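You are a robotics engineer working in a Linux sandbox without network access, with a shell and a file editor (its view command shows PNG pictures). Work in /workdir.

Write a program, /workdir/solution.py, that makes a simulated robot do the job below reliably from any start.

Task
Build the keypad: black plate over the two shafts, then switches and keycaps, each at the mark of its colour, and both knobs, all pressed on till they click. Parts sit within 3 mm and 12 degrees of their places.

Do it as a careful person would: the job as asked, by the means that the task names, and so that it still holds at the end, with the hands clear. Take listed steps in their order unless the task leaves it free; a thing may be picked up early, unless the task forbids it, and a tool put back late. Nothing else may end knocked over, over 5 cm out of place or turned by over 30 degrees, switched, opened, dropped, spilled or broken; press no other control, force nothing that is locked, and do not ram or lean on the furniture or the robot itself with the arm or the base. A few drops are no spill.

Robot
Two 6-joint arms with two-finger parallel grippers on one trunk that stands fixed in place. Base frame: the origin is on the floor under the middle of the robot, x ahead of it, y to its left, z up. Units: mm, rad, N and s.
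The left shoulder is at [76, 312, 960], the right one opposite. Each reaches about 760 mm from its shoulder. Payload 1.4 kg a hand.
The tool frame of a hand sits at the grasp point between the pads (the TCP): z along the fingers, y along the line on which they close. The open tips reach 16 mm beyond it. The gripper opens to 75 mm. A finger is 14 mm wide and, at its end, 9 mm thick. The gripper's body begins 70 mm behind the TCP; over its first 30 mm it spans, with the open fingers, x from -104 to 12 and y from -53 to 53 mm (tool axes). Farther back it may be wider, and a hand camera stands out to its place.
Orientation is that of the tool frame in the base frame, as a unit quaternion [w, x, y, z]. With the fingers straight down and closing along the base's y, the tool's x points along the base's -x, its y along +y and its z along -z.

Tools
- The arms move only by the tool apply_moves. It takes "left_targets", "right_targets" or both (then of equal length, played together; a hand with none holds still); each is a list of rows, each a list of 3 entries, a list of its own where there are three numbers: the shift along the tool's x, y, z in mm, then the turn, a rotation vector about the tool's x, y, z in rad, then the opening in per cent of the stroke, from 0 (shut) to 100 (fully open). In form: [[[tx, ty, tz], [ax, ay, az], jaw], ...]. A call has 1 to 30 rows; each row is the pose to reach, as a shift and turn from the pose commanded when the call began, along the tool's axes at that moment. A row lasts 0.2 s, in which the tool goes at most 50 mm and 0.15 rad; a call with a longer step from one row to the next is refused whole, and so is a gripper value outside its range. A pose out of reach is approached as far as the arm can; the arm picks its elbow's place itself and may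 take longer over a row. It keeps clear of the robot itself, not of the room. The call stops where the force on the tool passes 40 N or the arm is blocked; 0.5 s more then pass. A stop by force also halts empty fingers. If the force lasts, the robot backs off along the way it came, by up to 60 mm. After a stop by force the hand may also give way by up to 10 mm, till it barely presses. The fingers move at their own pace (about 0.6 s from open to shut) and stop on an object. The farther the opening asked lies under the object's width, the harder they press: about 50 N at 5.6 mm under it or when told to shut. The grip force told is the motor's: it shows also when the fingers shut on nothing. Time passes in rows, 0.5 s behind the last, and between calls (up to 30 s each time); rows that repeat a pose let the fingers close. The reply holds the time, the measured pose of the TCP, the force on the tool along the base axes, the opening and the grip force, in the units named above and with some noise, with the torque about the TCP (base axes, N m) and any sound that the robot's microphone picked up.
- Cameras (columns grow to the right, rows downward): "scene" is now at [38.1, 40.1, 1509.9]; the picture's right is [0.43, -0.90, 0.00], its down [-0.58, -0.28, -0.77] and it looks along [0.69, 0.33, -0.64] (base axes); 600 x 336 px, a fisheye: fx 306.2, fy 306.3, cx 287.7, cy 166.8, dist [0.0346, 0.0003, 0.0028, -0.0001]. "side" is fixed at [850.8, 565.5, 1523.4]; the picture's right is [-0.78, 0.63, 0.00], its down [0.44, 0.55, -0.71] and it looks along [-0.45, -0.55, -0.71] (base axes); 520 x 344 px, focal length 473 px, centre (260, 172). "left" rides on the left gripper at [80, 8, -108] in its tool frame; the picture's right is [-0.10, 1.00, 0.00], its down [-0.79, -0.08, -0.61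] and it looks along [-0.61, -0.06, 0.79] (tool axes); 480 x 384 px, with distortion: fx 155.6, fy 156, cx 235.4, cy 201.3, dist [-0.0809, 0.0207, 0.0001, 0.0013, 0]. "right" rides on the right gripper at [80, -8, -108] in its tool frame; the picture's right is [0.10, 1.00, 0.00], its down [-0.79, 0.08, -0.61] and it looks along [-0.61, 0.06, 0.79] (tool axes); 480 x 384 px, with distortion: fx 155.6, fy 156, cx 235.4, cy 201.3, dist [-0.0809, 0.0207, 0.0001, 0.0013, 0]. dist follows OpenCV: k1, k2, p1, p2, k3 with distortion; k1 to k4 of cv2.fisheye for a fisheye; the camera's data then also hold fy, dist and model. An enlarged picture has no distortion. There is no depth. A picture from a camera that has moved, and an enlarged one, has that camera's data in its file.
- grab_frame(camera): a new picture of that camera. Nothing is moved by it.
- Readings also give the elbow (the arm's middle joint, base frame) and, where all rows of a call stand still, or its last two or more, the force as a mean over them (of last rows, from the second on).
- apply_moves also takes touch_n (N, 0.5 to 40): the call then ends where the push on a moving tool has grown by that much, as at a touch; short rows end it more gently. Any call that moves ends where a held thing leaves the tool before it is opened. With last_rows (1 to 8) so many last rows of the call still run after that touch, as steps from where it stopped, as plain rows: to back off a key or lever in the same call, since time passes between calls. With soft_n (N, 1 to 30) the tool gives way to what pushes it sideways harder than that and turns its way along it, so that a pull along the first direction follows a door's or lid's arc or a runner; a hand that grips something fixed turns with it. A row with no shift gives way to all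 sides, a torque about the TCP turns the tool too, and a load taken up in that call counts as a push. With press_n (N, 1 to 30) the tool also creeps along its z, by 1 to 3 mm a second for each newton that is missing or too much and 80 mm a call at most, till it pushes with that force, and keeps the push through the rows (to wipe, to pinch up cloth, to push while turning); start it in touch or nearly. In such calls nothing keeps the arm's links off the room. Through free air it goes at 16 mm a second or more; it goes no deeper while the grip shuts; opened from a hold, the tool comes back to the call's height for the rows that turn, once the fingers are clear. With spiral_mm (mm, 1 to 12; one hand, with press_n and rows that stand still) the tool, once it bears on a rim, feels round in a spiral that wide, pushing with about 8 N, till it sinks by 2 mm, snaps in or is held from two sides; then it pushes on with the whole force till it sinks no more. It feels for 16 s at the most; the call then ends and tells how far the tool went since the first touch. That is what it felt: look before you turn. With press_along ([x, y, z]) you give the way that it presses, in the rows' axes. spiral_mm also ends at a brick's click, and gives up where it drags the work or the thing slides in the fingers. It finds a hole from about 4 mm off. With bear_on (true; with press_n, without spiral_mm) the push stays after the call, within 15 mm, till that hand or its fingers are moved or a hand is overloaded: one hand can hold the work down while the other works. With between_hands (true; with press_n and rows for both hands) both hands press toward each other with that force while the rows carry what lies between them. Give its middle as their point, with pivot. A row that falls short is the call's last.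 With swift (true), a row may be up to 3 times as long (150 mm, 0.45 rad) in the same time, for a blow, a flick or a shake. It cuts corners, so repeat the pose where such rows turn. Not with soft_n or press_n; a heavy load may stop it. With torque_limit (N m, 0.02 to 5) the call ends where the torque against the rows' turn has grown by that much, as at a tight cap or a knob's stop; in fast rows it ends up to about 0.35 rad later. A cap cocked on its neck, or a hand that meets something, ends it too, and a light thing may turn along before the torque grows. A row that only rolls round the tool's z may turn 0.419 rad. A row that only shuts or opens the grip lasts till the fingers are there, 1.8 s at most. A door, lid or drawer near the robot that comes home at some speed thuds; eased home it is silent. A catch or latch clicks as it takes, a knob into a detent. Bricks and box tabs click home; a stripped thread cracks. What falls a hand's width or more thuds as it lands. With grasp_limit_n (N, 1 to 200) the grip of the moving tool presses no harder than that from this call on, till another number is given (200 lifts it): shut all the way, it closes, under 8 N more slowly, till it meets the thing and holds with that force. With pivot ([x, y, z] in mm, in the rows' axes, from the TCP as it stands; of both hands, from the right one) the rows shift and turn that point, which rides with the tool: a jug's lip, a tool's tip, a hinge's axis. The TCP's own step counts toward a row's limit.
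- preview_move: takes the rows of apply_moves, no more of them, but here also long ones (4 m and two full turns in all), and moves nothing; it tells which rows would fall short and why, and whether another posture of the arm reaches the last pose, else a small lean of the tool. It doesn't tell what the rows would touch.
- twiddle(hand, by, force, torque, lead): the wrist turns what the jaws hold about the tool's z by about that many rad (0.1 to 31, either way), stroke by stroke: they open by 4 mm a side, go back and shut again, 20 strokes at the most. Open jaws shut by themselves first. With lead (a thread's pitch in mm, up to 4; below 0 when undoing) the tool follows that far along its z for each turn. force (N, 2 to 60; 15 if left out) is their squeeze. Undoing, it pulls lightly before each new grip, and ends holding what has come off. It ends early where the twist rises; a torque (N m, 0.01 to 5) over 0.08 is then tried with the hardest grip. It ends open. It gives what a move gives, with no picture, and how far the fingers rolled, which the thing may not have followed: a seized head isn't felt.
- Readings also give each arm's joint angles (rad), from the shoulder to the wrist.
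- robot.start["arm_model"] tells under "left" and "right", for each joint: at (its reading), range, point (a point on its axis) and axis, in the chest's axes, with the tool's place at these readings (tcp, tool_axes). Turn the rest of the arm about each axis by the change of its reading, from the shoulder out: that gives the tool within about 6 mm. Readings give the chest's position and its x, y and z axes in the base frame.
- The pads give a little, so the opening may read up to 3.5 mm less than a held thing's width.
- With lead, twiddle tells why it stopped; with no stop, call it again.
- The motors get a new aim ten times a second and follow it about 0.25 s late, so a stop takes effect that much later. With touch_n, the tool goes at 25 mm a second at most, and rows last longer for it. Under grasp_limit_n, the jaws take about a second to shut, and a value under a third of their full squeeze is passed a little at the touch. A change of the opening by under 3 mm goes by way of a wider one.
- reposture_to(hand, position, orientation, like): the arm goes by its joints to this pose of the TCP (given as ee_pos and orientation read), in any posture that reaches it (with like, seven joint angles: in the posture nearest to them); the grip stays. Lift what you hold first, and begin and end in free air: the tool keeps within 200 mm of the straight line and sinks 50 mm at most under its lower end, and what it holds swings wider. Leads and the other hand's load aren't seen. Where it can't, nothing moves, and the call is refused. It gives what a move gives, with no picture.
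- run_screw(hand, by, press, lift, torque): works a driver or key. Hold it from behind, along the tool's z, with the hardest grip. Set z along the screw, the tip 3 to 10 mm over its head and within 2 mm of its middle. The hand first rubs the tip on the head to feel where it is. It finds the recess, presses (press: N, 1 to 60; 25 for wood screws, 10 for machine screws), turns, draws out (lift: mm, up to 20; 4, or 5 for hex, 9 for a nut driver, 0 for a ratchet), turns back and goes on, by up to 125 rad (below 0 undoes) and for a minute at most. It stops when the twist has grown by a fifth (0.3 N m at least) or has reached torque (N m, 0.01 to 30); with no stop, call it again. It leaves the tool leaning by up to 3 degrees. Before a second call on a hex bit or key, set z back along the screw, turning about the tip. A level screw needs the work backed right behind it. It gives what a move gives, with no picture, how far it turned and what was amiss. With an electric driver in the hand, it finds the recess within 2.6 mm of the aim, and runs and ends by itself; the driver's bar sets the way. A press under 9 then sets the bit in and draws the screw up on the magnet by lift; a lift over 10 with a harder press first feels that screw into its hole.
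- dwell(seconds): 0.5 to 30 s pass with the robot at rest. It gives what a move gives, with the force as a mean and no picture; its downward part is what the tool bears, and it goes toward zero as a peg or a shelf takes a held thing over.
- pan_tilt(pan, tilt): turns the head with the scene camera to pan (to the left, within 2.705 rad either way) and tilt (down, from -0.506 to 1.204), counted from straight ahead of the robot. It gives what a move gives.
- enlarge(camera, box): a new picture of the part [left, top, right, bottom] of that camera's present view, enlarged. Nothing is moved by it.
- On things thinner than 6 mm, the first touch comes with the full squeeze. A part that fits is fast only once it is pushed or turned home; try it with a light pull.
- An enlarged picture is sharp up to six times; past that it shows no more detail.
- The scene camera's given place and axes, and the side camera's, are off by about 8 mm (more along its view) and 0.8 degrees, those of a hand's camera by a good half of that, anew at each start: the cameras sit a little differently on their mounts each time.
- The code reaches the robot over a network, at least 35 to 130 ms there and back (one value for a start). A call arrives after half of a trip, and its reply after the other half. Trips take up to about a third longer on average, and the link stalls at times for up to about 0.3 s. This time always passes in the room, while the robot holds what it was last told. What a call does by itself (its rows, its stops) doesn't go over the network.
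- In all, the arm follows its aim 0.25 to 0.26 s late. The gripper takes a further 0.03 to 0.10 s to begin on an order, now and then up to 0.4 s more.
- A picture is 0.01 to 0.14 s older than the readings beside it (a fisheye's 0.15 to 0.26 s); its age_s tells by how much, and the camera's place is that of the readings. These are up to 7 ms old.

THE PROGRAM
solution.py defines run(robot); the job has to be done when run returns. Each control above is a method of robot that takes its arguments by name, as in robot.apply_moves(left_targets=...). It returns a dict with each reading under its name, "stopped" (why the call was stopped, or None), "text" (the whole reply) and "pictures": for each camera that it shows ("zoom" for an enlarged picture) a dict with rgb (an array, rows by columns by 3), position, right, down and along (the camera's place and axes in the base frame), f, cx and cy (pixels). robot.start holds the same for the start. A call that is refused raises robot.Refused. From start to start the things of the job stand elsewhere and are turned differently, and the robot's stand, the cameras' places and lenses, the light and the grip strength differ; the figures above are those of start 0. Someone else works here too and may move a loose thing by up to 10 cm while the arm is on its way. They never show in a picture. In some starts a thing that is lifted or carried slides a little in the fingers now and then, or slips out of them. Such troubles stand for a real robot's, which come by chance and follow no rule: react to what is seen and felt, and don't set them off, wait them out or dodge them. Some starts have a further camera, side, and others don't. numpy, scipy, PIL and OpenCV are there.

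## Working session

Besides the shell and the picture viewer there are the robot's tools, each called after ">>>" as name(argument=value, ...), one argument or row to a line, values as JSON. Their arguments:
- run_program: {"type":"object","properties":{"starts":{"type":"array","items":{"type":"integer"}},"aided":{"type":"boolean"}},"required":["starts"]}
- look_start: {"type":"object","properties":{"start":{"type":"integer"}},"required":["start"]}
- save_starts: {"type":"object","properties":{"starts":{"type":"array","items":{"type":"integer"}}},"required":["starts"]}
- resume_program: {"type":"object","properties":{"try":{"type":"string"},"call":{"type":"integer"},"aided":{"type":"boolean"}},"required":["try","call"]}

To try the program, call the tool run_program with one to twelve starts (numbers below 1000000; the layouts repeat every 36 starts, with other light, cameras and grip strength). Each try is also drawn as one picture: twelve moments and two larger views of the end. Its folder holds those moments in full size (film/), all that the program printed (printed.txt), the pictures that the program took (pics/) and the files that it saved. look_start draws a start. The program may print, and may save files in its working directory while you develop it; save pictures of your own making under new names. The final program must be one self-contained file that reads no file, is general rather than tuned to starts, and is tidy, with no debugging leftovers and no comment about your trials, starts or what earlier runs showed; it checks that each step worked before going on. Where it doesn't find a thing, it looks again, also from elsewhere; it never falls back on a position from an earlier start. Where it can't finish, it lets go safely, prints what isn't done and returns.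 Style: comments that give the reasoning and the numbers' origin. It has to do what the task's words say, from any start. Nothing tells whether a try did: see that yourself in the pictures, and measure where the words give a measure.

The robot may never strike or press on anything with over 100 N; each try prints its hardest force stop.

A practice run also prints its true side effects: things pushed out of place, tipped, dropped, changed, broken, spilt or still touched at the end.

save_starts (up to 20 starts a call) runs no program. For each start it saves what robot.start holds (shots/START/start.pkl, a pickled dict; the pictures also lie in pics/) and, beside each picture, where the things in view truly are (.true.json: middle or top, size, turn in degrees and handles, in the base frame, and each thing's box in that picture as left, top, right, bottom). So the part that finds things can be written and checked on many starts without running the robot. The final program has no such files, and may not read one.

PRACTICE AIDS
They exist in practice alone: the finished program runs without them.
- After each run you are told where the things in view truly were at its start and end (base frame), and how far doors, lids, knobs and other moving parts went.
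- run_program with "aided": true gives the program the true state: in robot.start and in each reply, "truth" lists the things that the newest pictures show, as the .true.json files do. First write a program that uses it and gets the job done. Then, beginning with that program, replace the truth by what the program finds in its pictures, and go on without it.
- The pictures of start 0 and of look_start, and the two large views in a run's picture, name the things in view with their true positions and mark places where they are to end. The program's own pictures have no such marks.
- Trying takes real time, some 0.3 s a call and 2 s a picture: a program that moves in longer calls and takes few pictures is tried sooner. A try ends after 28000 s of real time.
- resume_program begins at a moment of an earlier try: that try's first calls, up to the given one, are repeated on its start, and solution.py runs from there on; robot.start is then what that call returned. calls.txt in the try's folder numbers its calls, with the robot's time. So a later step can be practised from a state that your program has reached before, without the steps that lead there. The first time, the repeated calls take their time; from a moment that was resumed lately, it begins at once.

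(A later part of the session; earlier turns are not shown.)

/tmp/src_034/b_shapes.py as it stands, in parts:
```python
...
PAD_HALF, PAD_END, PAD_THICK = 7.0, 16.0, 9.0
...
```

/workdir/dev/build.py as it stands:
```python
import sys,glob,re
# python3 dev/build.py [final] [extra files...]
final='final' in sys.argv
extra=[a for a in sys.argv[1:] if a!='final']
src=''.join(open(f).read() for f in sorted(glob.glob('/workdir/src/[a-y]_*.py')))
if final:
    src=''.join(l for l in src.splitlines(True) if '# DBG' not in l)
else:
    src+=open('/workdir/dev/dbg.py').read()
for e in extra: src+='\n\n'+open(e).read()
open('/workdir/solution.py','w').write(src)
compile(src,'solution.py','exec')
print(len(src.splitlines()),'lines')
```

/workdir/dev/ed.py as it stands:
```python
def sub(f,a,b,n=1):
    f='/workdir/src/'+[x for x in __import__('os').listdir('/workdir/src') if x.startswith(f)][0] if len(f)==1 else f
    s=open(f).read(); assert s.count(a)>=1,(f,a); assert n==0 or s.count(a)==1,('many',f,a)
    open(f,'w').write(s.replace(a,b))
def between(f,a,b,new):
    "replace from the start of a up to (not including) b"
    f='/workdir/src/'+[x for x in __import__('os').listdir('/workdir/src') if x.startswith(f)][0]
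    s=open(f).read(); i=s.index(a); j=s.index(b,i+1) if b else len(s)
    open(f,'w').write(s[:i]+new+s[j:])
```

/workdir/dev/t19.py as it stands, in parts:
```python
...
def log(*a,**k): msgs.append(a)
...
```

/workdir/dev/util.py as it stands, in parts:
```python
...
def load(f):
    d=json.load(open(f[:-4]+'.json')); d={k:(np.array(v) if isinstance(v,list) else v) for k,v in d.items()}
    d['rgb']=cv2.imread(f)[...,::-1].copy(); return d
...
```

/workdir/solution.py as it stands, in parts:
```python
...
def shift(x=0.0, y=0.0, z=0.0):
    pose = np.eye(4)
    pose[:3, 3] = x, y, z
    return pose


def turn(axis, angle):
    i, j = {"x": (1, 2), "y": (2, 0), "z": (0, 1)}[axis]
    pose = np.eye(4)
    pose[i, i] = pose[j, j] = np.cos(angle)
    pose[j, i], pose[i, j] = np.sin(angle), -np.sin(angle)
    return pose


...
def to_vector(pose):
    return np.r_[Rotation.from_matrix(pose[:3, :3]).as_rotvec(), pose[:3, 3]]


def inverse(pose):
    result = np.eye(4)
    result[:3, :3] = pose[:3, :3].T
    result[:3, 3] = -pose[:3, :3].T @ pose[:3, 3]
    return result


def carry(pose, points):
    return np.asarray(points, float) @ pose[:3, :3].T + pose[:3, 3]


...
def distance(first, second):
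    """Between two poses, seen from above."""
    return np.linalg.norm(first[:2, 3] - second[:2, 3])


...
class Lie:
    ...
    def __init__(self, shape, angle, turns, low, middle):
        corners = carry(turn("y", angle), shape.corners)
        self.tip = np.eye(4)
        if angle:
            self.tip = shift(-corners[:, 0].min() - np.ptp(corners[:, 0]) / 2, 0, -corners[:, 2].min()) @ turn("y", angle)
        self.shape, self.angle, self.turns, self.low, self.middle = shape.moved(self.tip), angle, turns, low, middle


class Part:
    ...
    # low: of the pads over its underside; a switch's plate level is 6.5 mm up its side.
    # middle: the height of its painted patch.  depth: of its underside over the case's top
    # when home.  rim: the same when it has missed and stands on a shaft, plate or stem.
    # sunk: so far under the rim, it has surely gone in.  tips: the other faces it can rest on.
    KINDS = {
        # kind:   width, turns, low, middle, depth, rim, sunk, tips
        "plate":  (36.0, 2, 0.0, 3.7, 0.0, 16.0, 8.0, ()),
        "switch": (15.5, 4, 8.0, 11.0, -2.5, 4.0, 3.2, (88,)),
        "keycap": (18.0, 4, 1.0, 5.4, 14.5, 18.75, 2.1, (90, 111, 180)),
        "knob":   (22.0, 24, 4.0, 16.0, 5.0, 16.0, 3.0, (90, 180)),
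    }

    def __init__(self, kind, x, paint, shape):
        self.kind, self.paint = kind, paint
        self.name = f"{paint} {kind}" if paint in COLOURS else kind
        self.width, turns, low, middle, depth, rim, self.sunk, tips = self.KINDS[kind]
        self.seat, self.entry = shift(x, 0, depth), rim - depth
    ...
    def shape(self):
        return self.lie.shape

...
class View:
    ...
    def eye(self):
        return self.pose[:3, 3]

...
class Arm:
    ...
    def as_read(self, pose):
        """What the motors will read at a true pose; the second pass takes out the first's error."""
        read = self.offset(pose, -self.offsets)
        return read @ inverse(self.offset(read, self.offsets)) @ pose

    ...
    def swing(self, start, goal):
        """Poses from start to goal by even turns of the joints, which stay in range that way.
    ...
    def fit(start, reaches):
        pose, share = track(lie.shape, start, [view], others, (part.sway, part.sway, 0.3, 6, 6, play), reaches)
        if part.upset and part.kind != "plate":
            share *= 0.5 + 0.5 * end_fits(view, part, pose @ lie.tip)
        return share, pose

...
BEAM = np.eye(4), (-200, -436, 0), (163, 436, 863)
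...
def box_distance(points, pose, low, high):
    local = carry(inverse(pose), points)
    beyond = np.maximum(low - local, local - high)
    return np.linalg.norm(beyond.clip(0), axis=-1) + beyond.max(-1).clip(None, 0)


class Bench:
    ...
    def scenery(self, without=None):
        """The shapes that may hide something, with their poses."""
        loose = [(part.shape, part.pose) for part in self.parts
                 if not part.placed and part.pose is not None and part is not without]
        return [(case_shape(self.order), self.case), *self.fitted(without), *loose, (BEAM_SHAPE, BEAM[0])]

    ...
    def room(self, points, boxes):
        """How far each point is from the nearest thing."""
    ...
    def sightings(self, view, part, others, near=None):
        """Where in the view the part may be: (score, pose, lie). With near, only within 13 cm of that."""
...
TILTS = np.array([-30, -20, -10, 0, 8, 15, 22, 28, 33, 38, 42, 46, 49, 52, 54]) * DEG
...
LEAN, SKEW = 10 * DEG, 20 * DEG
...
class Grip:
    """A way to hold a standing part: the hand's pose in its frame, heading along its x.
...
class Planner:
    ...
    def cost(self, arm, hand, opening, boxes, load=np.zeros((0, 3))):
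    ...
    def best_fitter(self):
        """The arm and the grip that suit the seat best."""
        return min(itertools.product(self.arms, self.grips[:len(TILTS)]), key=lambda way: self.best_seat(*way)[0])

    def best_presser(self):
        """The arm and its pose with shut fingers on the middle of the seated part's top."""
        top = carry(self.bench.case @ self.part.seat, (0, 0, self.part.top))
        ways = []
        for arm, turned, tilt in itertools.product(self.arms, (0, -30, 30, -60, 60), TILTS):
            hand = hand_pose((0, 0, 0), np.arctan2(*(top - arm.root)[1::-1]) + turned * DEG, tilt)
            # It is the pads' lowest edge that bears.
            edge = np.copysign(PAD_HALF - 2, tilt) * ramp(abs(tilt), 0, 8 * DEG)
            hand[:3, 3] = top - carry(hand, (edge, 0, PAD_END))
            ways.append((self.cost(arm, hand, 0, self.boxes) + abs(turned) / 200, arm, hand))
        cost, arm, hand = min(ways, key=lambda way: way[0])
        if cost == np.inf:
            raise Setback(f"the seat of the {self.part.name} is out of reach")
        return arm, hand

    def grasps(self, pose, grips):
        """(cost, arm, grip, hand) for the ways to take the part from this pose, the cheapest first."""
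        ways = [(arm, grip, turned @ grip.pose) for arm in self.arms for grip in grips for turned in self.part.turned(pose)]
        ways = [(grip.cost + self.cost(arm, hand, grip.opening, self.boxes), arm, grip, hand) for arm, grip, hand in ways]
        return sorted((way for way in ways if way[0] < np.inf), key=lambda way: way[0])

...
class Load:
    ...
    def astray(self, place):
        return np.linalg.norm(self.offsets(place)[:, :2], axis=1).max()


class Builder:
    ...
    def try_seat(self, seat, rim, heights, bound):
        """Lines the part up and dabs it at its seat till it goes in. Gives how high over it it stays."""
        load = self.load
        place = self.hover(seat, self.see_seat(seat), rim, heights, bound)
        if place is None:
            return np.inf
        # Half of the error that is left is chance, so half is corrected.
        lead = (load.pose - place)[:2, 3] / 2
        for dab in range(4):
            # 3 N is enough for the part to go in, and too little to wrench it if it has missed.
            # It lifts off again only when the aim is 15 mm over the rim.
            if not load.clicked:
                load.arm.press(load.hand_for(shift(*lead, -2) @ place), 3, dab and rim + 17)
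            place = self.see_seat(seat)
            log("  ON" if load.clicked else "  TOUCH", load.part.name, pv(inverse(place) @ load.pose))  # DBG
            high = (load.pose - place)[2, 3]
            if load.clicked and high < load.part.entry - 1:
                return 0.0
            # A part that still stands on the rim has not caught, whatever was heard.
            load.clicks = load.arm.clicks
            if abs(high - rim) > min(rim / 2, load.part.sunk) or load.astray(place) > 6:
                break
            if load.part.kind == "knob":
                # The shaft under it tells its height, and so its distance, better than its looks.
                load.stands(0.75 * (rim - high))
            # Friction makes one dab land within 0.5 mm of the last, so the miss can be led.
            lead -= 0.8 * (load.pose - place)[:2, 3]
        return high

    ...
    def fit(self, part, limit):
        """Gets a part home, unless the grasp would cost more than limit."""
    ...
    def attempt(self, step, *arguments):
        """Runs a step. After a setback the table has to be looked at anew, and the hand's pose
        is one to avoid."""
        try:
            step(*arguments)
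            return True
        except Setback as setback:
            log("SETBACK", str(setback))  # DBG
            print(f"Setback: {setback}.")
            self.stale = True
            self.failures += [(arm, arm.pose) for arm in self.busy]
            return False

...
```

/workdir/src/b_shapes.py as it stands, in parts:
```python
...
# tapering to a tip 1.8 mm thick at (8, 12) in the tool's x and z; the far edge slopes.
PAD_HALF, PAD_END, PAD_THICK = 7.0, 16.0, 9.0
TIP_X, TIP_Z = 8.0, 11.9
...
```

```bash
cd /workdir && cat > /tmp/e4.py <<'EOF'
exec(open('dev/ed.py').read())
sub('b','14.5, 18.75, 2.1,','14.5, 18.75, 1.3,')
sub('h','''            if abs(high - rim) > min(rim / 2, load.part.sunk) or load.astray(place) > 6:
''','''            margin = min(rim / 2, load.part.sunk)
            if not -margin < high - rim < max(margin, 2) or load.astray(place) > 6:
''')
EOF
python3 /tmp/e4.py && python3 dev/build.py final && sed -n 1,108p solution.py && awk 'length>120{print FILENAME":"FNR": "length}' solution.py | wc -l && awk 'length>120{print FNR": "$0}' solution.py
```

```text
1964 lines
"""Builds the keypad: plate, four switches, four keycaps and two knobs, in that order.

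The head camera finds the things to about a centimetre. All finer work goes by the
camera on the hand: wire models of the parts are fitted to the edges in its pictures,
so a held part and its seat are measured in one frame, whatever the motors read.

Poses are 4 x 4 matrices; lengths are in mm, angles in rad, forces in N.
"""
import functools
import itertools

import cv2
import numpy as np
from scipy.ndimage import map_coordinates
from scipy.optimize import least_squares
from scipy.spatial import ConvexHull
from scipy.spatial.transform import Rotation

DEG = np.pi / 180
UP = np.array([0.0, 0.0, 1.0])


class Setback(Exception):
    """A step did not work out; the caller looks again and tries anew."""


# ------------------------------------------------------------------ poses

def shift(x=0.0, y=0.0, z=0.0):
    pose = np.eye(4)
    pose[:3, 3] = x, y, z
    return pose


def turn(axis, angle):
    i, j = {"x": (1, 2), "y": (2, 0), "z": (0, 1)}[axis]
    pose = np.eye(4)
    pose[i, i] = pose[j, j] = np.cos(angle)
    pose[j, i], pose[i, j] = np.sin(angle), -np.sin(angle)
    return pose


def from_vector(vector):
    """The pose of a rotation vector and a shift, given as six numbers."""
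    pose = shift(*vector[3:])
    pose[:3, :3] = Rotation.from_rotvec(vector[:3]).as_matrix()
    return pose


def to_vector(pose):
    return np.r_[Rotation.from_matrix(pose[:3, :3]).as_rotvec(), pose[:3, 3]]


def inverse(pose):
    result = np.eye(4)
    result[:3, :3] = pose[:3, :3].T
    result[:3, 3] = -pose[:3, :3].T @ pose[:3, 3]
    return result


def carry(pose, points):
    return np.asarray(points, float) @ pose[:3, :3].T + pose[:3, 3]


def unit(vectors):
    return vectors / (np.linalg.norm(vectors, axis=-1, keepdims=True) + 1e-12)


def wrap(angle, period=2 * np.pi):
    return (angle + period / 2) % period - period / 2


def yaw_of(pose):
    return np.arctan2(pose[1, 0], pose[0, 0])


def lean_of(pose):
    return np.arccos(np.clip(pose[2, 2], -1, 1))


def upright(position, yaw):
    return shift(*position) @ turn("z", yaw)


def level_off(pose):
    return upright(pose[:3, 3], yaw_of(pose))


def distance(first, second):
    """Between two poses, seen from above."""
    return np.linalg.norm(first[:2, 3] - second[:2, 3])


def straight(start, goal, pace):
    """Poses on the straight way to goal, pace mm and 0.1 rad apart at the most."""
    way = to_vector(inverse(start) @ goal)
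    count = int(np.ceil(max(np.linalg.norm(way[3:]) / pace, np.linalg.norm(way[:3]) / 0.1, 1e-3)))
    return [start @ from_vector(way * part) for part in np.linspace(0, 1, count + 1)[1:]]


def box_corners(low, high):
    return np.array(list(itertools.product(*zip(low, high))), float)


# ------------------------------------------------------------------ the things

COLOURS = ("red", "yellow", "green", "blue")

8
258:             self.tip = shift(-corners[:, 0].min() - np.ptp(corners[:, 0]) / 2, 0, -corners[:, 2].min()) @ turn("y", angle)
836:         steps = [to_vector(inverse(self.read) @ self.as_read(row)) for row in [*self.swing(self.pose, top)[:-1][::4], top, pose]]
1101:         claims = [(score - 0.15 * sum(name == part.name and distance(pose, place) < 20 for name, place in self.mistakes),
1124:             if room[index] > 28 and box_distance(grid[index], *BEAM) > 110 and all(np.linalg.norm(grid[index] - spot) > 45 for spot in spots):
1247:         ways = [(arm, grip, turned @ grip.pose) for arm in self.arms for grip in grips for turned in self.part.turned(pose)]
1248:         ways = [(grip.cost + self.cost(arm, hand, grip.opening, self.boxes), arm, grip, hand) for arm, grip, hand in ways]
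1313:                 grasps += self.grasps(part.pose, [Grip(part, tilt, skew=skew) for tilt in TILTS for skew in (-SKEW, SKEW)])
1574:                 seen = [fit for fit in seen if all(distance(fit[1], other) > 13 for _, other in bench.scenery(part)[1:])]
```

```bash
cd /workdir && cat > /tmp/e5.py <<'EOF'
exec(open('dev/ed.py').read())
sub('b','''        corners = carry(turn("y", angle), shape.corners)
        self.tip = np.eye(4)
        if angle:
            self.tip = shift(-corners[:, 0].min() - np.ptp(corners[:, 0]) / 2, 0, -corners[:, 2].min()) @ turn("y", angle)
''','''        self.tip = np.eye(4)
        if angle:
            x, _, z = carry(turn("y", angle), shape.corners).T
            self.tip = shift(-(x.min() + x.max()) / 2, 0, -z.min()) @ turn("y", angle)
''')
sub('d','''        steps = [to_vector(inverse(self.read) @ self.as_read(row)) for row in [*self.swing(self.pose, top)[:-1][::4], top, pose]]
''','''        rows = [*self.swing(self.pose, top)[:-1][::4], top, pose]
        steps = [to_vector(inverse(self.read) @ self.as_read(row)) for row in rows]
''')
sub('f','''        claims = [(score - 0.15 * sum(name == part.name and distance(pose, place) < 20 for name, place in self.mistakes),
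                   part, pose, lie) for part in parts for score, pose, lie in self.sightings(view, part, others)]
''','''        def misled(part, pose):
            return sum(name == part.name and distance(pose, place) < 20 for name, place in self.mistakes)

        claims = [(score - 0.15 * misled(part, pose), part, pose, lie)
                  for part in parts for score, pose, lie in self.sightings(view, part, others)]
''')
sub('f','''            if room[index] > 28 and box_distance(grid[index], *BEAM) > 110 and all(np.linalg.norm(grid[index] - spot) > 45 for spot in spots):
''','''            if (room[index] > 28 and box_distance(grid[index], *BEAM) > 110
                    and all(np.linalg.norm(grid[index] - spot) > 45 for spot in spots)):
''')
sub('g','''        ways = [(arm, grip, turned @ grip.pose) for arm in self.arms for grip in grips for turned in self.part.turned(pose)]
        ways = [(grip.cost + self.cost(arm, hand, grip.opening, self.boxes), arm, grip, hand) for arm, grip, hand in ways]
''','''        ways = []
        for arm, grip, turned in itertools.product(self.arms, grips, self.part.turned(pose)):
            hand = turned @ grip.pose
            ways.append((grip.cost + self.cost(arm, hand, grip.opening, self.boxes), arm, grip, hand))
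''')
sub('g','''                grasps += self.grasps(part.pose, [Grip(part, tilt, skew=skew) for tilt in TILTS for skew in (-SKEW, SKEW)])
''','''                skewed = [Grip(part, tilt, skew=skew) for tilt in TILTS for skew in (-SKEW, SKEW)]
                grasps += self.grasps(part.pose, skewed)
''')
sub('g','''        """The arm and the grip that suit the seat best."""
        return min(itertools.product(self.arms, self.grips[:len(TILTS)]), key=lambda way: self.best_seat(*way)[0])
''','''        """The arm and the plain grip, square and in the middle, that suit the seat best."""
        plain = [grip for grip in self.grips if not grip.cost]
        return min(itertools.product(self.arms, plain), key=lambda way: self.best_seat(*way)[0])
''')
sub('h','''                seen = [fit for fit in seen if all(distance(fit[1], other) > 13 for _, other in bench.scenery(part)[1:])]
''','''                # A place that another part has is not this one's.
                seen = [fit for fit in seen if all(distance(fit[1], other) > 13 for _, other in others[2:])]
''')
sub('h','''        except Setback as setback:
            log("SETBACK", str(setback))  # DBG
''','''        # A fit to a picture that shows too little may also fail in its numbers.
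        except (Setback, ValueError, cv2.error) as setback:
            log("SETBACK", str(setback), "" if isinstance(setback, Setback) else __import__("traceback").format_exc())  # DBG
''')
EOF
python3 /tmp/e5.py && python3 dev/build.py final && awk 'length>120{print FNR": "$0}' solution.py; python3 - <<'EOF'
import ast,collections,re
s=open('/workdir/solution.py').read(); t=ast.parse(s)
names=collections.Counter(re.findall(r'[A-Za-z_]\w*',re.sub(r'#.*|"""[\s\S]*?"""','',s)))
for n in ast.walk(t):
    if isinstance(n,(ast.FunctionDef,ast.ClassDef)) and names[n.name]<2: print('unused def',n.name)
    if isinstance(n,ast.Attribute) and isinstance(n.ctx,ast.Store) and names[n.attr]<2: print('unused attr',n.attr)
    if isinstance(n,ast.FunctionDef):
        st={x.id for x in ast.walk(n) if isinstance(x,ast.Name) and isinstance(x.ctx,ast.Store)}|{a.arg for a in n.args.args}
        ld={x.id for x in ast.walk(n) if isinstance(x,ast.Name) and isinstance(x.ctx,ast.Load)}
        if st-ld-{'_','self'}: print('unused in',n.name,st-ld-{'_','self'})
for n in t.body:
    if isinstance(n,ast.Assign):
        for x in ast.walk(n.targets[0]):
            if isinstance(x,ast.Name) and names[x.id]<2: print('unused const',x.id)
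print([l for l in s.splitlines() if re.search(r'DBG|log\(|start \d|trial|open\(',l) and 'np.log' not in l])
EOF
python3 dev/build.py; python3 dev/t19.py 0 2>&1 | tail -5
```

```text
1975 lines
unused def run
unused const PAD_THICK
[]
2070 lines
 0  pl:L0[lean-10 -0 0.0] sw:L22| sw:L22| sw:L28| sw:L28| ke:L28|(3) ke:L28|(6) ke:R15>L28|(6) ke:L33|(8) kn:R38>L22 kn:L28S16(3) 66s
```

```bash
cd /workdir && python3 - <<'EOF'
exec(open('dev/ed.py').read())
sub('b','PAD_HALF, PAD_END, PAD_THICK = 7.0, 16.0, 9.0','PAD_HALF, PAD_END = 7.0, 16.0')
EOF
python3 dev/build.py && cp -r src /tmp/src_035
```

```text
2070 lines
```

>>> run_program(
  starts=[504,505,512,513,514,515,516,518,519,520,522,527],
  aided=true,
)

```text
start 504: the program ran to its end; ended at 1210 s after 754 calls; force stops 0; side effects: none; picture: runs/035_start504/film.png
truly, at the start (base frame, mm): keypad case middle [586.0, 129.0, 778.0], turned -88.0 degrees; black switch plate middle [435.0, 64.0, 774.0], turned -98.0 degrees; red key switch middle [487.0, 219.0, 771.0], turned 105.0 degrees; yellow key switch middle [516.0, 176.0, 771.0], turned -143.0 degrees; green key switch middle [442.0, 195.0, 771.0], turned -37.0 degrees; blue key switch middle [519.0, 290.0, 771.0], turned 125.0 degrees; red keycap middle [439.0, -148.0, 765.0], turned 131.0 degrees; yellow keycap middle [503.0, 18.0, 765.0], turned 168.0 degrees; green keycap middle [540.0, -179.0, 765.0], turned -52.0 degrees; blue keycap middle [536.0, -30.0, 765.0], turned -82.0 degrees; silver knob middle [605.0, -14.0, 768.0], turned -107.0 degrees; silver knob middle [494.0, -64.0, 768.0], turned -86.0 degrees; green stylus middle [635.0, -600.0, 830.0], turned -90.0 degrees; round holder middle [635.0, -600.0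, 780.0], turned -90.0 degrees
truly, at the end (base frame, mm): keypad case middle [586.0, 129.0, 778.0], turned -88.0 degrees; black switch plate middle [593.0, 129.0, 782.0], turned -88.0 degrees; red key switch middle [592.0, 171.0, 788.0], turned 92.0 degrees; yellow key switch middle [593.0, 143.0, 788.0], turned -88.0 degrees; green key switch middle [594.0, 115.0, 788.0], turned -89.0 degrees; blue key switch middle [595.0, 87.0, 788.0], turned 92.0 degrees; red keycap middle [592.0, 171.0, 800.0], turned -178.0 degrees; yellow keycap middle [593.0, 143.0, 800.0], turned -179.0 degrees; green keycap middle [594.0, 115.0, 800.0], turned 1.0 degrees; blue keycap middle [595.0, 87.0, 800.0], turned -90.0 degrees; silver knob middle [596.0, 53.0, 793.0], turned -131.0 degrees; silver knob middle [591.0, 205.0, 793.0], turned -137.0 degrees
Setback: the left arm stopped: stopped in row 1 (left hand): the held thing left the tool; the commanded pose is now the measured one.
Setback: the knob was lost from sight.
The keypad is built.

start 505: the program ran to its end; ended at 707 s after 497 calls; force stops 0; side effects: none; picture: runs/035_start505/film.png
truly, at the start (base frame, mm): keypad case middle [470.0, -64.0, 778.0], turned -131.0 degrees; black switch plate middle [448.0, 55.0, 774.0], turned -129.0 degrees; red key switch middle [540.0, 65.0, 771.0], turned -162.0 degrees; yellow key switch middle [597.0, 131.0, 771.0], turned -68.0 degrees; green key switch middle [537.0, 175.0, 771.0], turned -45.0 degrees; blue key switch middle [601.0, 69.0, 771.0], turned -141.0 degrees; red keycap middle [315.0, 16.0, 765.0], turned 43.0 degrees; yellow keycap middle [371.0, -148.0, 765.0], turned 127.0 degrees; green keycap middle [345.0, -15.0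, 765.0], turned -4.0 degrees; blue keycap middle [264.0, -163.0, 765.0], turned 39.0 degrees; silver knob middle [400.0, -195.0, 768.0], turned 61.0 degrees; silver knob middle [383.0, -265.0, 768.0], turned -55.0 degrees; plate rest middle [448.0, 55.0, 766.0], turned -129.0 degrees; folded glasses middle [600.0, -76.0, 781.0], turned -131.0 degrees; power bank middle [590.0, -208.0, 772.0], turned -135.0 degrees; charging cord middle [535.0, -345.0, 762.0]
truly, at the end (base frame, mm): keypad case middle [470.0, -64.0, 778.0], turned -131.0 degrees; black switch plate middle [475.0, -69.0, 782.0], turned -131.0 degrees; red key switch middle [503.0, -37.0, 788.0], turned 139.0 degrees; yellow key switch middle [484.0, -58.0, 788.0], turned -131.0 degrees; green key switch middle [466.0, -79.0, 788.0], turned -131.0 degrees; blue key switch middle [448.0, -100.0, 788.0], turned -131.0 degrees; red keycap middle [503.0, -37.0, 800.0], turned 50.0 degrees; yellow keycap middle [484.0, -58.0, 800.0], turned 49.0 degrees; green keycap middle [466.0, -79.0, 800.0], turned 50.0 degrees; blue keycap middle [448.0, -100.0, 800.0], turned -41.0 degrees; silver knob middle [425.0, -126.0, 793.0], turned 159.0 degrees; silver knob middle [525.0, -11.0, 793.0], turned 42.0 degrees; green stylus middle [60.0, -555.0, 830.0], turned -135.0 degrees; round holder middle [60.0, -555.0, 780.0], turned -135.0 degrees; trackpad middle [268.0, -771.0, 768.0], slid to -0.0 (shut 0.0, open 1.0); space bar middle [331.0, -793.0, 771.0], slid to -0.0 (shut 0.0, open 1.0)
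truly, parts that move: right shift key slides from 0 (shut) to 1 (open) mm: -0 at the start, -0 to -0 on the way, -0 at the end; trackpad slides from 0 (shut) to 1 (open) mm: -0 at the start, -0 to -0 on the way, -0 at the end; space bar slides from 0 (shut) to 1 (open) mm: -0 at the start, -0 to -0 on the way, -0 at the end; left alt key slides from 0 (shut) to 1 (open) mm: -0 at the start, -0 to -0 on the way, -0 at the end
Setback: the blue switch was lost from sight.
The keypad is built.

start 512: the program ran to its end; ended at 869 s after 536 calls; force stops 0; side effects: none; picture: runs/035_start512/film.png
truly, at the start (base frame, mm): keypad case middle [453.0, -76.0, 778.0], turned -137.0 degrees; black switch plate middle [400.0, -11.0, 774.0], turned -142.0 degrees; red key switch middle [519.0, 45.0, 771.0], turned 58.0 degrees; yellow key switch middle [542.0, 193.0, 771.0], turned -121.0 degrees; green key switch middle [593.0, 138.0, 771.0], turned -163.0 degrees; blue key switch middle [459.0, 145.0, 771.0], turned 87.0 degrees; red keycap middle [272.0, -111.0, 765.0], turned 49.0 degrees; yellow keycap middle [314.0, -104.0, 765.0], turned -53.0 degrees; green keycap middle [210.0, -125.0, 765.0], turned -103.0 degrees; blue keycap middle [307.0, -233.0, 765.0], turned -173.0 degrees; silver knob middle [451.0, -208.0, 768.0], turned 101.0 degrees; silver knob middle [360.0, -200.0, 768.0], turned -144.0 degrees; plate rest middle [400.0, -11.0, 766.0], turned -142.0 degrees; folded glasses middle [564.0, -112.0, 781.0], turned -131.0 degrees; power bank middle [555.0, -244.0, 772.0], turned -135.0 degrees; charging cord middle [500.0, -381.0, 762.0]
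truly, at the end (base frame, mm): keypad case middle [453.0, -76.0, 778.0], turned -137.0 degrees; black switch plate middle [458.0, -81.0, 782.0], turned -137.0 degrees; red key switch middle [489.0, -52.0, 788.0], turned 43.0 degrees; yellow key switch middle [468.0, -72.0, 788.0], turned 135.0 degrees; green key switch middle [448.0, -91.0, 788.0], turned 134.0 degrees; blue key switch middle [427.0, -110.0, 788.0], turned 44.0 degrees; red keycap middle [489.0, -52.0, 800.0], turned -46.0 degrees; yellow keycap middle [468.0, -72.0, 800.0], turned -136.0 degrees; green keycap middle [448.0, -91.0, 800.0], turned -46.0 degrees; blue keycap middle [427.0, -110.0, 800.0], turned -137.0 degrees; silver knob middle [403.0, -133.0, 793.0], turned 111.0 degrees; silver knob middle [513.0, -29.0, 793.0], turned -177.0 degrees; green stylus middle [25.0, -590.0, 830.0], turned -135.0 degrees; round holder middle [25.0, -590.0, 780.0], turned -135.0 degrees; trackpad middle [233.0, -807.0, 768.0], slid to -0.0 (shut 0.0, open 1.0); left ctrl key middle [360.0, -751.0, 771.0], slid to -0.0 (shut 0.0, open 1.0)
truly, parts that move: fn key slides from 0 (shut) to 1 (open) mm: -0 at the start, -0 to -0 on the way, -0 at the end; left alt key slides from 0 (shut) to 1 (open) mm: -0 at the start, -0 to -0 on the way, -0 at the end; trackpad slides from 0 (shut) to 1 (open) mm: -0 at the start, -0 to -0 on the way, -0 at the end; space bar slides from 0 (shut) to 1 (open) mm: -0 at the start, -0 to -0 on the way, -0 at the end; left ctrl key slides from 0 (shut) to 1 (open) mm: -0 at the start, -0 to -0 on the way, -0 at the end
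Setback: the green switch was lost from sight.
The keypad is built.

start 513: the program ran to its end; ended at 700 s after 484 calls; force stops 0; side effects: none; picture: runs/035_start513/film.png
truly, at the start (base frame, mm): keypad case middle [394.0, -66.0, 778.0], turned -141.0 degrees; black switch plate middle [295.0, 26.0, 774.0], turned -139.0 degrees; red key switch middle [551.0, 84.0, 771.0], turned -86.0 degrees; yellow key switch middle [495.0, 106.0, 771.0], turned 47.0 degrees; green key switch middle [497.0, 162.0, 771.0], turned 32.0 degrees; blue key switch middle [518.0, 133.0, 771.0], turned 154.0 degrees; red keycap middle [209.0, -70.0, 765.0], turned 33.0 degrees; yellow keycap middle [291.0, -215.0, 765.0], turned -9.0 degrees; green keycap middle [216.0, -241.0, 765.0], turned -154.0 degrees; blue keycap middle [196.0, -196.0, 765.0], turned -115.0 degrees; silver knob middle [401.0, -203.0, 768.0], turned -98.0 degrees; silver knob middle [305.0, -291.0, 768.0], turned -44.0 degrees; folded glasses middle [494.0, -112.0, 781.0], turned -131.0 degrees; plate rest middle [295.0, 26.0, 766.0], turned -139.0 degrees; power bank middle [484.0, -244.0, 772.0], turned -135.0 degrees; charging cord middle [429.0, -381.0, 762.0]
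truly, at the end (base frame, mm): keypad case middle [394.0, -66.0, 778.0], turned -141.0 degrees; black switch plate middle [398.0, -71.0, 782.0], turned -141.0 degrees; red key switch middle [431.0, -45.0, 788.0], turned -140.0 degrees; yellow key switch middle [409.0, -63.0, 788.0], turned 39.0 degrees; green key switch middle [388.0, -80.0, 788.0], turned 40.0 degrees; blue key switch middle [366.0, -98.0, 788.0], turned 39.0 degrees; red keycap middle [431.0, -45.0, 800.0], turned 41.0 degrees; yellow keycap middle [409.0, -63.0, 800.0], turned 39.0 degrees; green keycap middle [388.0, -80.0, 800.0], turned -141.0 degrees; blue keycap middle [366.0, -98.0, 800.0], turned -50.0 degrees; silver knob middle [340.0, -119.0, 793.0], turned -169.0 degrees; silver knob middle [457.0, -23.0, 793.0], turned -97.0 degrees; green stylus middle [-46.0, -590.0, 830.0], turned -135.0 degrees; round holder middle [-46.0, -590.0, 780.0], turned -135.0 degrees; trackpad middle [162.0, -806.0, 768.0], slid to -0.0 (shut 0.0, open 1.0); left ctrl key middle [289.0, -751.0, 771.0], slid to -0.0 (shut 0.0, open 1.0)
truly, parts that move: trackpad slides from 0 (shut) to 1 (open) mm: -0 at the start, -0 to -0 on the way, -0 at the end; left shift key slides from 0 (shut) to 1 (open) mm: -0 at the start, -0 to -0 on the way, -0 at the end; left ctrl key slides from 0 (shut) to 1 (open) mm: -0 at the start, -0 to -0 on the way, -0 at the end
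Setback: the green switch was lost from sight.
The keypad is built.

start 514: the program ran to its end; ended at 771 s after 511 calls; force stops 0; side effects: none; picture: runs/035_start514/film.png
truly, at the start (base frame, mm): keypad case middle [502.0, -76.0, 778.0], turned 42.0 degrees; black switch plate middle [415.0, 9.0, 774.0], turned -133.0 degrees; red key switch middle [617.0, 5.0, 771.0], turned -45.0 degrees; yellow key switch middle [682.0, 38.0, 771.0], turned -142.0 degrees; green key switch middle [586.0, 93.0, 771.0], turned 87.0 degrees; blue key switch middle [528.0, 160.0, 771.0], turned -119.0 degrees; red keycap middle [329.0, -78.0, 765.0], turned 171.0 degrees; yellow keycap middle [364.0, -193.0, 765.0], turned 4.0 degrees; green keycap middle [307.0, -268.0, 765.0], turned -105.0 degrees; blue keycap middle [299.0, -213.0, 765.0], turned 43.0 degrees; silver knob middle [431.0, -233.0, 768.0], turned 156.0 degrees; silver knob middle [441.0, -287.0, 768.0], turned -48.0 degrees; plate rest middle [415.0, 9.0, 766.0], turned -133.0 degrees; power bank middle [590.0, -279.0, 772.0], turned -135.0 degrees; folded glasses middle [600.0, -147.0, 781.0], turned -131.0 degrees; charging cord middle [535.0, -416.0, 762.0]
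truly, at the end (base frame, mm): keypad case middle [502.0, -76.0, 778.0], turned 42.0 degrees; black switch plate middle [497.0, -71.0, 782.0], turned -137.0 degrees; red key switch middle [466.0, -99.0, 788.0], turned -138.0 degrees; yellow key switch middle [486.0, -80.0, 788.0], turned -138.0 degrees; green key switch middle [507.0, -61.0, 788.0], turned 41.0 degrees; blue key switch middle [528.0, -42.0, 788.0], turned 133.0 degrees; red keycap middle [466.0, -99.0, 800.0], turned -138.0 degrees; yellow keycap middle [486.0, -80.0, 800.0], turned 43.0 degrees; green keycap middle [507.0, -61.0, 800.0], turned -47.0 degrees; blue keycap middle [528.0, -42.0, 800.0], turned 132.0 degrees; silver knob middle [441.0, -122.0, 793.0], turned 139.0 degrees; silver knob middle [553.0, -20.0, 793.0], turned 103.0 degrees; green stylus middle [60.0, -626.0, 830.0], turned -135.0 degrees; round holder middle [60.0, -626.0, 780.0], turned -135.0 degrees; trackpad middle [268.0, -842.0, 768.0], slid to -0.0 (shut 0.0, open 1.0); left ctrl key middle [395.0, -787.0, 771.0], slid to -0.0 (shut 0.0, open 1.0)
truly, parts that move: trackpad slides from 0 (shut) to 1 (open) mm: -0 at the start, -0 to -0 on the way, -0 at the end; left ctrl key slides from 0 (shut) to 1 (open) mm: -0 at the start, -0 to -0 on the way, -0 at the end
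The keypad is built.

start 515: the program ran to its end; ended at 818 s after 539 calls; force stops 0; side effects: none; picture: runs/035_start515/film.png
truly, at the start (base frame, mm): keypad case middle [503.0, -99.0, 778.0], turned -141.0 degrees; black switch plate middle [355.0, -67.0, 774.0], turned -146.0 degrees; red key switch middle [589.0, 1.0, 771.0], turned 145.0 degrees; yellow key switch middle [477.0, 40.0, 771.0], turned 113.0 degrees; green key switch middle [586.0, 57.0, 771.0], turned -31.0 degrees; blue key switch middle [530.0, 130.0, 771.0], turned -97.0 degrees; red keycap middle [252.0, -137.0, 765.0], turned -3.0 degrees; yellow keycap middle [456.0, -271.0, 765.0], turned -76.0 degrees; green keycap middle [195.0, -242.0, 765.0], turned -28.0 degrees; blue keycap middle [388.0, -241.0, 765.0], turned 46.0 degrees; silver knob middle [352.0, -181.0, 768.0], turned -161.0 degrees; silver knob middle [439.0, -316.0, 768.0], turned -54.0 degrees; plate rest middle [355.0, -67.0, 766.0], turned -146.0 degrees; folded glasses middle [564.0, -182.0, 781.0], turned -131.0 degrees; power bank middle [555.0, -315.0, 772.0], turned -135.0 degrees; charging cord middle [500.0, -451.0, 762.0]
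truly, at the end (base frame, mm): keypad case middle [503.0, -99.0, 778.0], turned -141.0 degrees; black switch plate middle [507.0, -104.0, 782.0], turned -141.0 degrees; red key switch middle [540.0, -78.0, 788.0], turned 128.0 degrees; yellow key switch middle [518.0, -96.0, 788.0], turned 129.0 degrees; green key switch middle [496.0, -113.0, 788.0], turned -51.0 degrees; blue key switch middle [474.0, -131.0, 788.0], turned -51.0 degrees; red keycap middle [540.0, -78.0, 800.0], turned -51.0 degrees; yellow keycap middle [518.0, -96.0, 800.0], turned -52.0 degrees; green keycap middle [496.0, -113.0, 800.0], turned -52.0 degrees; blue keycap middle [474.0, -131.0, 800.0], turned 129.0 degrees; silver knob middle [567.0, -57.0, 793.0], turned -133.0 degrees; silver knob middle [448.0, -152.0, 793.0], turned -50.0 degrees; green stylus middle [25.0, -661.0, 830.0], turned -135.0 degrees; round holder middle [25.0, -661.0, 780.0], turned -135.0 degrees; trackpad middle [233.0, -877.0, 768.0], slid to -0.0 (shut 0.0, open 1.0); left ctrl key middle [360.0, -822.0, 771.0], slid to -0.0 (shut 0.0, open 1.0)
truly, parts that move: trackpad slides from 0 (shut) to 1 (open) mm: -0 at the start, -0 to -0 on the way, -0 at the end; left ctrl key slides from 0 (shut) to 1 (open) mm: -0 at the start, -0 to -0 on the way, -0 at the end
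Setback: the blue switch was lost from sight.
The keypad is built.

start 516: the program ran to its end; ended at 883 s after 574 calls; force stops 0; side effects: none; picture: runs/035_start516/film.png
truly, at the start (base frame, mm): keypad case middle [485.0, -55.0, 778.0], turned -144.0 degrees; black switch plate middle [399.0, 23.0, 774.0], turned -129.0 degrees; red key switch middle [641.0, -2.0, 771.0], turned -100.0 degrees; yellow key switch middle [545.0, 99.0, 771.0], turned 160.0 degrees; green key switch middle [386.0, 98.0, 771.0], turned 79.0 degrees; blue key switch middle [497.0, 202.0, 771.0], turned 2.0 degrees; red keycap middle [315.0, -100.0, 765.0], turned -158.0 degrees; yellow keycap middle [367.0, -159.0, 765.0], turned -16.0 degrees; green keycap middle [205.0, -97.0, 765.0], turned 162.0 degrees; blue keycap middle [437.0, -227.0, 765.0], turned -84.0 degrees; silver knob middle [297.0, -143.0, 768.0], turned -25.0 degrees; silver knob middle [225.0, -186.0, 768.0], turned -154.0 degrees; power bank middle [555.0, -244.0, 772.0], turned -135.0 degrees; charging cord middle [500.0, -381.0, 762.0]; folded glasses middle [564.0, -112.0, 781.0], turned -131.0 degrees; plate rest middle [399.0, 23.0, 766.0], turned -129.0 degrees
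truly, at the end (base frame, mm): keypad case middle [480.0, -58.0, 778.0], turned -144.0 degrees; black switch plate middle [485.0, -63.0, 782.0], turned -144.0 degrees; red key switch middle [518.0, -39.0, 788.0], turned 36.0 degrees; yellow key switch middle [496.0, -55.0, 788.0], turned 126.0 degrees; green key switch middle [473.0, -72.0, 788.0], turned 37.0 degrees; blue key switch middle [451.0, -88.0, 788.0], turned 36.0 degrees; red keycap middle [518.0, -39.0, 800.0], turned -143.0 degrees; yellow keycap middle [496.0, -55.0, 800.0], turned 36.0 degrees; green keycap middle [473.0, -72.0, 800.0], turned 127.0 degrees; blue keycap middle [451.0, -88.0, 800.0], turned -53.0 degrees; silver knob middle [424.0, -109.0, 793.0], turned -105.0 degrees; silver knob middle [546.0, -18.0, 793.0], turned 108.0 degrees; green stylus middle [25.0, -590.0, 830.0], turned -135.0 degrees; round holder middle [25.0, -590.0, 780.0], turned -135.0 degrees; trackpad middle [233.0, -806.0, 768.0], slid to -0.0 (shut 0.0, open 1.0); left ctrl key middle [360.0, -751.0, 771.0], slid to -0.0 (shut 0.0, open 1.0)
truly, parts that move: trackpad slides from 0 (shut) to 1 (open) mm: -0 at the start, -0 to -0 on the way, -0 at the end; fn key slides from 0 (shut) to 1 (open) mm: -0 at the start, -0 to -0 on the way, -0 at the end; left ctrl key slides from 0 (shut) to 1 (open) mm: -0 at the start, -0 to -0 on the way, -0 at the end
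The keypad is built.

start 518: the program ran to its end; ended at 976 s after 580 calls; force stops 0; side effects: none; picture: runs/035_start518/film.png
truly, at the start (base frame, mm): keypad case middle [542.0, -72.0, 778.0], turned -134.0 degrees; black switch plate middle [483.0, 11.0, 774.0], turned -116.0 degrees; red key switch middle [602.0, 117.0, 771.0], turned -126.0 degrees; yellow key switch middle [704.0, 115.0, 771.0], turned 88.0 degrees; green key switch middle [561.0, 127.0, 771.0], turned -144.0 degrees; blue key switch middle [590.0, 198.0, 771.0], turned -147.0 degrees; red keycap middle [321.0, -60.0, 765.0], turned 120.0 degrees; yellow keycap middle [407.0, -126.0, 765.0], turned 86.0 degrees; green keycap middle [349.0, -216.0, 765.0], turned -133.0 degrees; blue keycap middle [292.0, -127.0, 765.0], turned -158.0 degrees; silver knob middle [420.0, -210.0, 768.0], turned -56.0 degrees; silver knob middle [278.0, -180.0, 768.0], turned -2.0 degrees; plate rest middle [483.0, 11.0, 766.0], turned -116.0 degrees; folded glasses middle [635.0, -112.0, 781.0], turned -131.0 degrees; power bank middle [626.0, -244.0, 772.0], turned -135.0 degrees; charging cord middle [571.0, -381.0, 762.0]
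truly, at the end (base frame, mm): keypad case middle [542.0, -71.0, 778.0], turned -134.0 degrees; black switch plate middle [547.0, -76.0, 782.0], turned -134.0 degrees; red key switch middle [576.0, -46.0, 788.0], turned -134.0 degrees; yellow key switch middle [557.0, -66.0, 788.0], turned 137.0 degrees; green key switch middle [537.0, -86.0, 788.0], turned 136.0 degrees; blue key switch middle [518.0, -107.0, 788.0], turned 135.0 degrees; red keycap middle [576.0, -46.0, 800.0], turned 47.0 degrees; yellow keycap middle [557.0, -66.0, 800.0], turned 137.0 degrees; green keycap middle [537.0, -86.0, 800.0], turned -43.0 degrees; blue keycap middle [518.0, -107.0, 800.0], turned 136.0 degrees; silver knob middle [494.0, -131.0, 793.0], turned -138.0 degrees; silver knob middle [600.0, -21.0, 793.0], turned -68.0 degrees; green stylus middle [96.0, -590.0, 830.0], turned -135.0 degrees; round holder middle [96.0, -590.0, 780.0], turned -135.0 degrees; trackpad middle [304.0, -806.0, 768.0], slid to -0.0 (shut 0.0, open 1.0); space bar middle [366.0, -828.0, 771.0], slid to -0.0 (shut 0.0, open 1.0)
truly, parts that move: trackpad slides from 0 (shut) to 1 (open) mm: -0 at the start, -0 to -0 on the way, -0 at the end; left ctrl key slides from 0 (shut) to 1 (open) mm: -0 at the start, -0 to -0 on the way, -0 at the end; left alt key slides from 0 (shut) to 1 (open) mm: -0 at the start, -0 to -0 on the way, -0 at the end; space bar slides from 0 (shut) to 1 (open) mm: -0 at the start, -0 to -0 on the way, -0 at the end
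The keypad is built.

start 519: the program ran to its end; ended at 677 s after 467 calls; force stops 0; side effects: none; picture: runs/035_start519/film.png
truly, at the start (base frame, mm): keypad case middle [429.0, -182.0, 778.0], turned -137.0 degrees; black switch plate middle [366.0, -105.0, 774.0], turned -143.0 degrees; red key switch middle [511.0, -69.0, 771.0], turned -178.0 degrees; yellow key switch middle [453.0, -19.0, 771.0], turned 53.0 degrees; green key switch middle [363.0, 6.0, 771.0], turned -176.0 degrees; blue key switch middle [510.0, 96.0, 771.0], turned -113.0 degrees; red keycap middle [268.0, -259.0, 765.0], turned -163.0 degrees; yellow keycap middle [272.0, -102.0, 765.0], turned -99.0 degrees; green keycap middle [230.0, -180.0, 765.0], turned 168.0 degrees; blue keycap middle [239.0, -406.0, 765.0], turned 83.0 degrees; silver knob middle [323.0, -274.0, 768.0], turned 119.0 degrees; silver knob middle [368.0, -406.0, 768.0], turned 66.0 degrees; charging cord middle [464.0, -487.0, 762.0]; power bank middle [520.0, -350.0, 772.0], turned -135.0 degrees; charging plug middle [478.0, -582.0, 764.0], turned 135.0 degrees; folded glasses middle [529.0, -218.0, 781.0], turned -131.0 degrees
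truly, at the end (base frame, mm): keypad case middle [429.0, -182.0, 778.0], turned -137.0 degrees; black switch plate middle [433.0, -187.0, 782.0], turned -137.0 degrees; red key switch middle [464.0, -158.0, 788.0], turned -137.0 degrees; yellow key switch middle [444.0, -177.0, 788.0], turned 133.0 degrees; green key switch middle [423.0, -196.0, 788.0], turned -137.0 degrees; blue key switch middle [402.0, -215.0, 788.0], turned -47.0 degrees; red keycap middle [464.0, -158.0, 800.0], turned 132.0 degrees; yellow keycap middle [444.0, -177.0, 800.0], turned -137.0 degrees; green keycap middle [423.0, -196.0, 800.0], turned 133.0 degrees; blue keycap middle [402.0, -215.0, 800.0], turned -137.0 degrees; silver knob middle [489.0, -135.0, 793.0], turned 73.0 degrees; silver knob middle [377.0, -238.0, 793.0], turned -160.0 degrees; green stylus middle [-11.0, -696.0, 830.0], turned -135.0 degrees; round holder middle [-11.0, -697.0, 780.0], turned -135.0 degrees; left ctrl key middle [324.0, -858.0, 771.0], slid to -0.0 (shut 0.0, open 1.0); stylus middle [390.0, -794.0, 765.0], turned -23.0 degrees
truly, parts that move: trackpad slides from 0 (shut) to 1 (open) mm: -0 at the start, -0 to -0 on the way, -0 at the end; left ctrl key slides from 0 (shut) to 1 (open) mm: -0 at the start, -0 to -0 on the way, -0 at the end
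The keypad is built.

start 520: the program ran to its end; ended at 721 s after 481 calls; force stops 0; side effects: none; picture: runs/035_start520/film.png
truly, at the start (base frame, mm): keypad case middle [496.0, -114.0, 778.0], turned -133.0 degrees; black switch plate middle [375.0, -2.0, 774.0], turned -136.0 degrees; red key switch middle [476.0, -15.0, 771.0], turned -94.0 degrees; yellow key switch middle [634.0, -4.0, 771.0], turned 66.0 degrees; green key switch middle [561.0, 40.0, 771.0], turned -81.0 degrees; blue key switch middle [511.0, 14.0, 771.0], turned 55.0 degrees; red keycap middle [338.0, -119.0, 765.0], turned -172.0 degrees; yellow keycap middle [365.0, -172.0, 765.0], turned -11.0 degrees; green keycap middle [311.0, -256.0, 765.0], turned 37.0 degrees; blue keycap middle [321.0, -341.0, 765.0], turned 176.0 degrees; silver knob middle [474.0, -242.0, 768.0], turned -149.0 degrees; silver knob middle [386.0, -244.0, 768.0], turned 5.0 degrees; power bank middle [555.0, -315.0, 772.0], turned -135.0 degrees; folded glasses middle [564.0, -182.0, 781.0], turned -131.0 degrees; charging cord middle [500.0, -451.0, 762.0]; plate rest middle [375.0, -2.0, 766.0], turned -136.0 degrees
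truly, at the end (base frame, mm): keypad case middle [496.0, -114.0, 778.0], turned -133.0 degrees; black switch plate middle [501.0, -119.0, 782.0], turned -133.0 degrees; red key switch middle [530.0, -88.0, 788.0], turned -43.0 degrees; yellow key switch middle [511.0, -108.0, 788.0], turned 47.0 degrees; green key switch middle [491.0, -129.0, 788.0], turned -133.0 degrees; blue key switch middle [472.0, -149.0, 788.0], turned 47.0 degrees; red keycap middle [530.0, -88.0, 800.0], turned 136.0 degrees; yellow keycap middle [511.0, -108.0, 800.0], turned -43.0 degrees; green keycap middle [491.0, -129.0, 800.0], turned 137.0 degrees; blue keycap middle [472.0, -149.0, 800.0], turned -43.0 degrees; silver knob middle [449.0, -174.0, 793.0], turned -140.0 degrees; silver knob middle [553.0, -63.0, 793.0], turned 20.0 degrees; green stylus middle [25.0, -661.0, 830.0], turned -135.0 degrees; round holder middle [25.0, -661.0, 780.0], turned -135.0 degrees; trackpad middle [233.0, -877.0, 768.0], slid to -0.0 (shut 0.0, open 1.0); left ctrl key middle [360.0, -822.0, 771.0], slid to -0.0 (shut 0.0, open 1.0)
truly, parts that move: trackpad slides from 0 (shut) to 1 (open) mm: -0 at the start, -0 to -0 on the way, -0 at the end; left ctrl key slides from 0 (shut) to 1 (open) mm: -0 at the start, -0 to -0 on the way, -0 at the end
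Setback: the red keycap was lost from sight.
The keypad is built.

start 522: the program ran to its end; ended at 769 s after 537 calls; force stops 0; side effects: none; picture: runs/035_start522/film.png
truly, at the start (base frame, mm): keypad case middle [491.0, -125.0, 778.0], turned -135.0 degrees; black switch plate middle [421.0, -91.0, 774.0], turned -136.0 degrees; red key switch middle [639.0, -37.0, 771.0], turned 53.0 degrees; yellow key switch middle [496.0, 47.0, 771.0], turned 69.0 degrees; green key switch middle [451.0, 17.0, 771.0], turned -68.0 degrees; blue key switch middle [545.0, 65.0, 771.0], turned -28.0 degrees; red keycap middle [356.0, -269.0, 765.0], turned -173.0 degrees; yellow keycap middle [399.0, -302.0, 765.0], turned -164.0 degrees; green keycap middle [303.0, -317.0, 765.0], turned 35.0 degrees; blue keycap middle [302.0, -150.0, 765.0], turned 180.0 degrees; silver knob middle [478.0, -315.0, 768.0], turned 27.0 degrees; silver knob middle [337.0, -439.0, 768.0], turned 129.0 degrees; plate rest middle [421.0, -91.0, 766.0], turned -136.0 degrees; folded glasses middle [600.0, -218.0, 781.0], turned -131.0 degrees; power bank middle [590.0, -350.0, 772.0], turned -135.0 degrees; charging cord middle [535.0, -487.0, 762.0]
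truly, at the end (base frame, mm): keypad case middle [491.0, -125.0, 778.0], turned -135.0 degrees; black switch plate middle [497.0, -130.0, 782.0], turned -135.0 degrees; red key switch middle [526.0, -100.0, 788.0], turned 45.0 degrees; yellow key switch middle [506.0, -120.0, 788.0], turned 45.0 degrees; green key switch middle [487.0, -140.0, 788.0], turned -45.0 degrees; blue key switch middle [467.0, -160.0, 788.0], turned -135.0 degrees; red keycap middle [526.0, -100.0, 800.0], turned 135.0 degrees; yellow keycap middle [506.0, -120.0, 800.0], turned -135.0 degrees; green keycap middle [487.0, -140.0, 800.0], turned 135.0 degrees; blue keycap middle [467.0, -160.0, 800.0], turned -134.0 degrees; silver knob middle [443.0, -184.0, 793.0], turned -59.0 degrees; silver knob middle [550.0, -76.0, 793.0], turned 141.0 degrees; green stylus middle [60.0, -696.0, 830.0], turned -135.0 degrees; round holder middle [60.0, -697.0, 780.0], turned -135.0 degrees
The keypad is built.

start 527: the program ran to its end; ended at 851 s after 563 calls; force stops 0; side effects: none; picture: runs/035_start527/film.png
truly, at the start (base frame, mm): keypad case middle [485.0, -11.0, 778.0], turned 44.0 degrees; black switch plate middle [431.0, 65.0, 774.0], turned -137.0 degrees; red key switch middle [554.0, -36.0, 771.0], turned -153.0 degrees; yellow key switch middle [707.0, 74.0, 771.0], turned 139.0 degrees; green key switch middle [447.0, 153.0, 771.0], turned 142.0 degrees; blue key switch middle [545.0, 105.0, 771.0], turned 72.0 degrees; red keycap middle [282.0, -26.0, 765.0], turned -118.0 degrees; yellow keycap middle [397.0, -113.0, 765.0], turned -156.0 degrees; green keycap middle [255.0, -84.0, 765.0], turned -92.0 degrees; blue keycap middle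 [300.0, -129.0, 765.0], turned -169.0 degrees; silver knob middle [481.0, -120.0, 768.0], turned -67.0 degrees; silver knob middle [378.0, -202.0, 768.0], turned 29.0 degrees; plate rest middle [431.0, 65.0, 766.0], turned -137.0 degrees; folded glasses middle [600.0, -76.0, 781.0], turned -131.0 degrees; power bank middle [590.0, -208.0, 772.0], turned -135.0 degrees; charging cord middle [535.0, -345.0, 762.0]
truly, at the end (base frame, mm): keypad case middle [515.0, -6.0, 778.0], turned 42.0 degrees; black switch plate middle [511.0, 0.0, 782.0], turned -138.0 degrees; red key switch middle [479.0, -29.0, 788.0], turned -138.0 degrees; yellow key switch middle [500.0, -10.0, 788.0], turned 133.0 degrees; green key switch middle [521.0, 9.0, 788.0], turned 42.0 degrees; blue key switch middle [542.0, 28.0, 788.0], turned 43.0 degrees; red keycap middle [479.0, -29.0, 800.0], turned 132.0 degrees; yellow keycap middle [500.0, -10.0, 800.0], turned -137.0 degrees; green keycap middle [521.0, 9.0, 800.0], turned -137.0 degrees; blue keycap middle [542.0, 28.0, 800.0], turned 133.0 degrees; silver knob middle [567.0, 51.0, 793.0], turned -9.0 degrees; silver knob middle [454.0, -52.0, 793.0], turned 6.0 degrees; green stylus middle [60.0, -555.0, 830.0], turned -135.0 degrees; round holder middle [60.0, -555.0, 780.0], turned -135.0 degrees; trackpad middle [268.0, -771.0, 768.0], slid to -0.0 (shut 0.0, open 1.0); space bar middle [331.0, -793.0, 771.0], slid to -0.0 (shut 0.0, open 1.0)
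truly, parts that move: trackpad slides from 0 (shut) to 1 (open) mm: -0 at the start, -0 to -0 on the way, -0 at the end; space bar slides from 0 (shut) to 1 (open) mm: -0 at the start, -0 to -0 on the way, -0 at the end
Setback: the left arm's views of the case do not agree.
The keypad is built.
```

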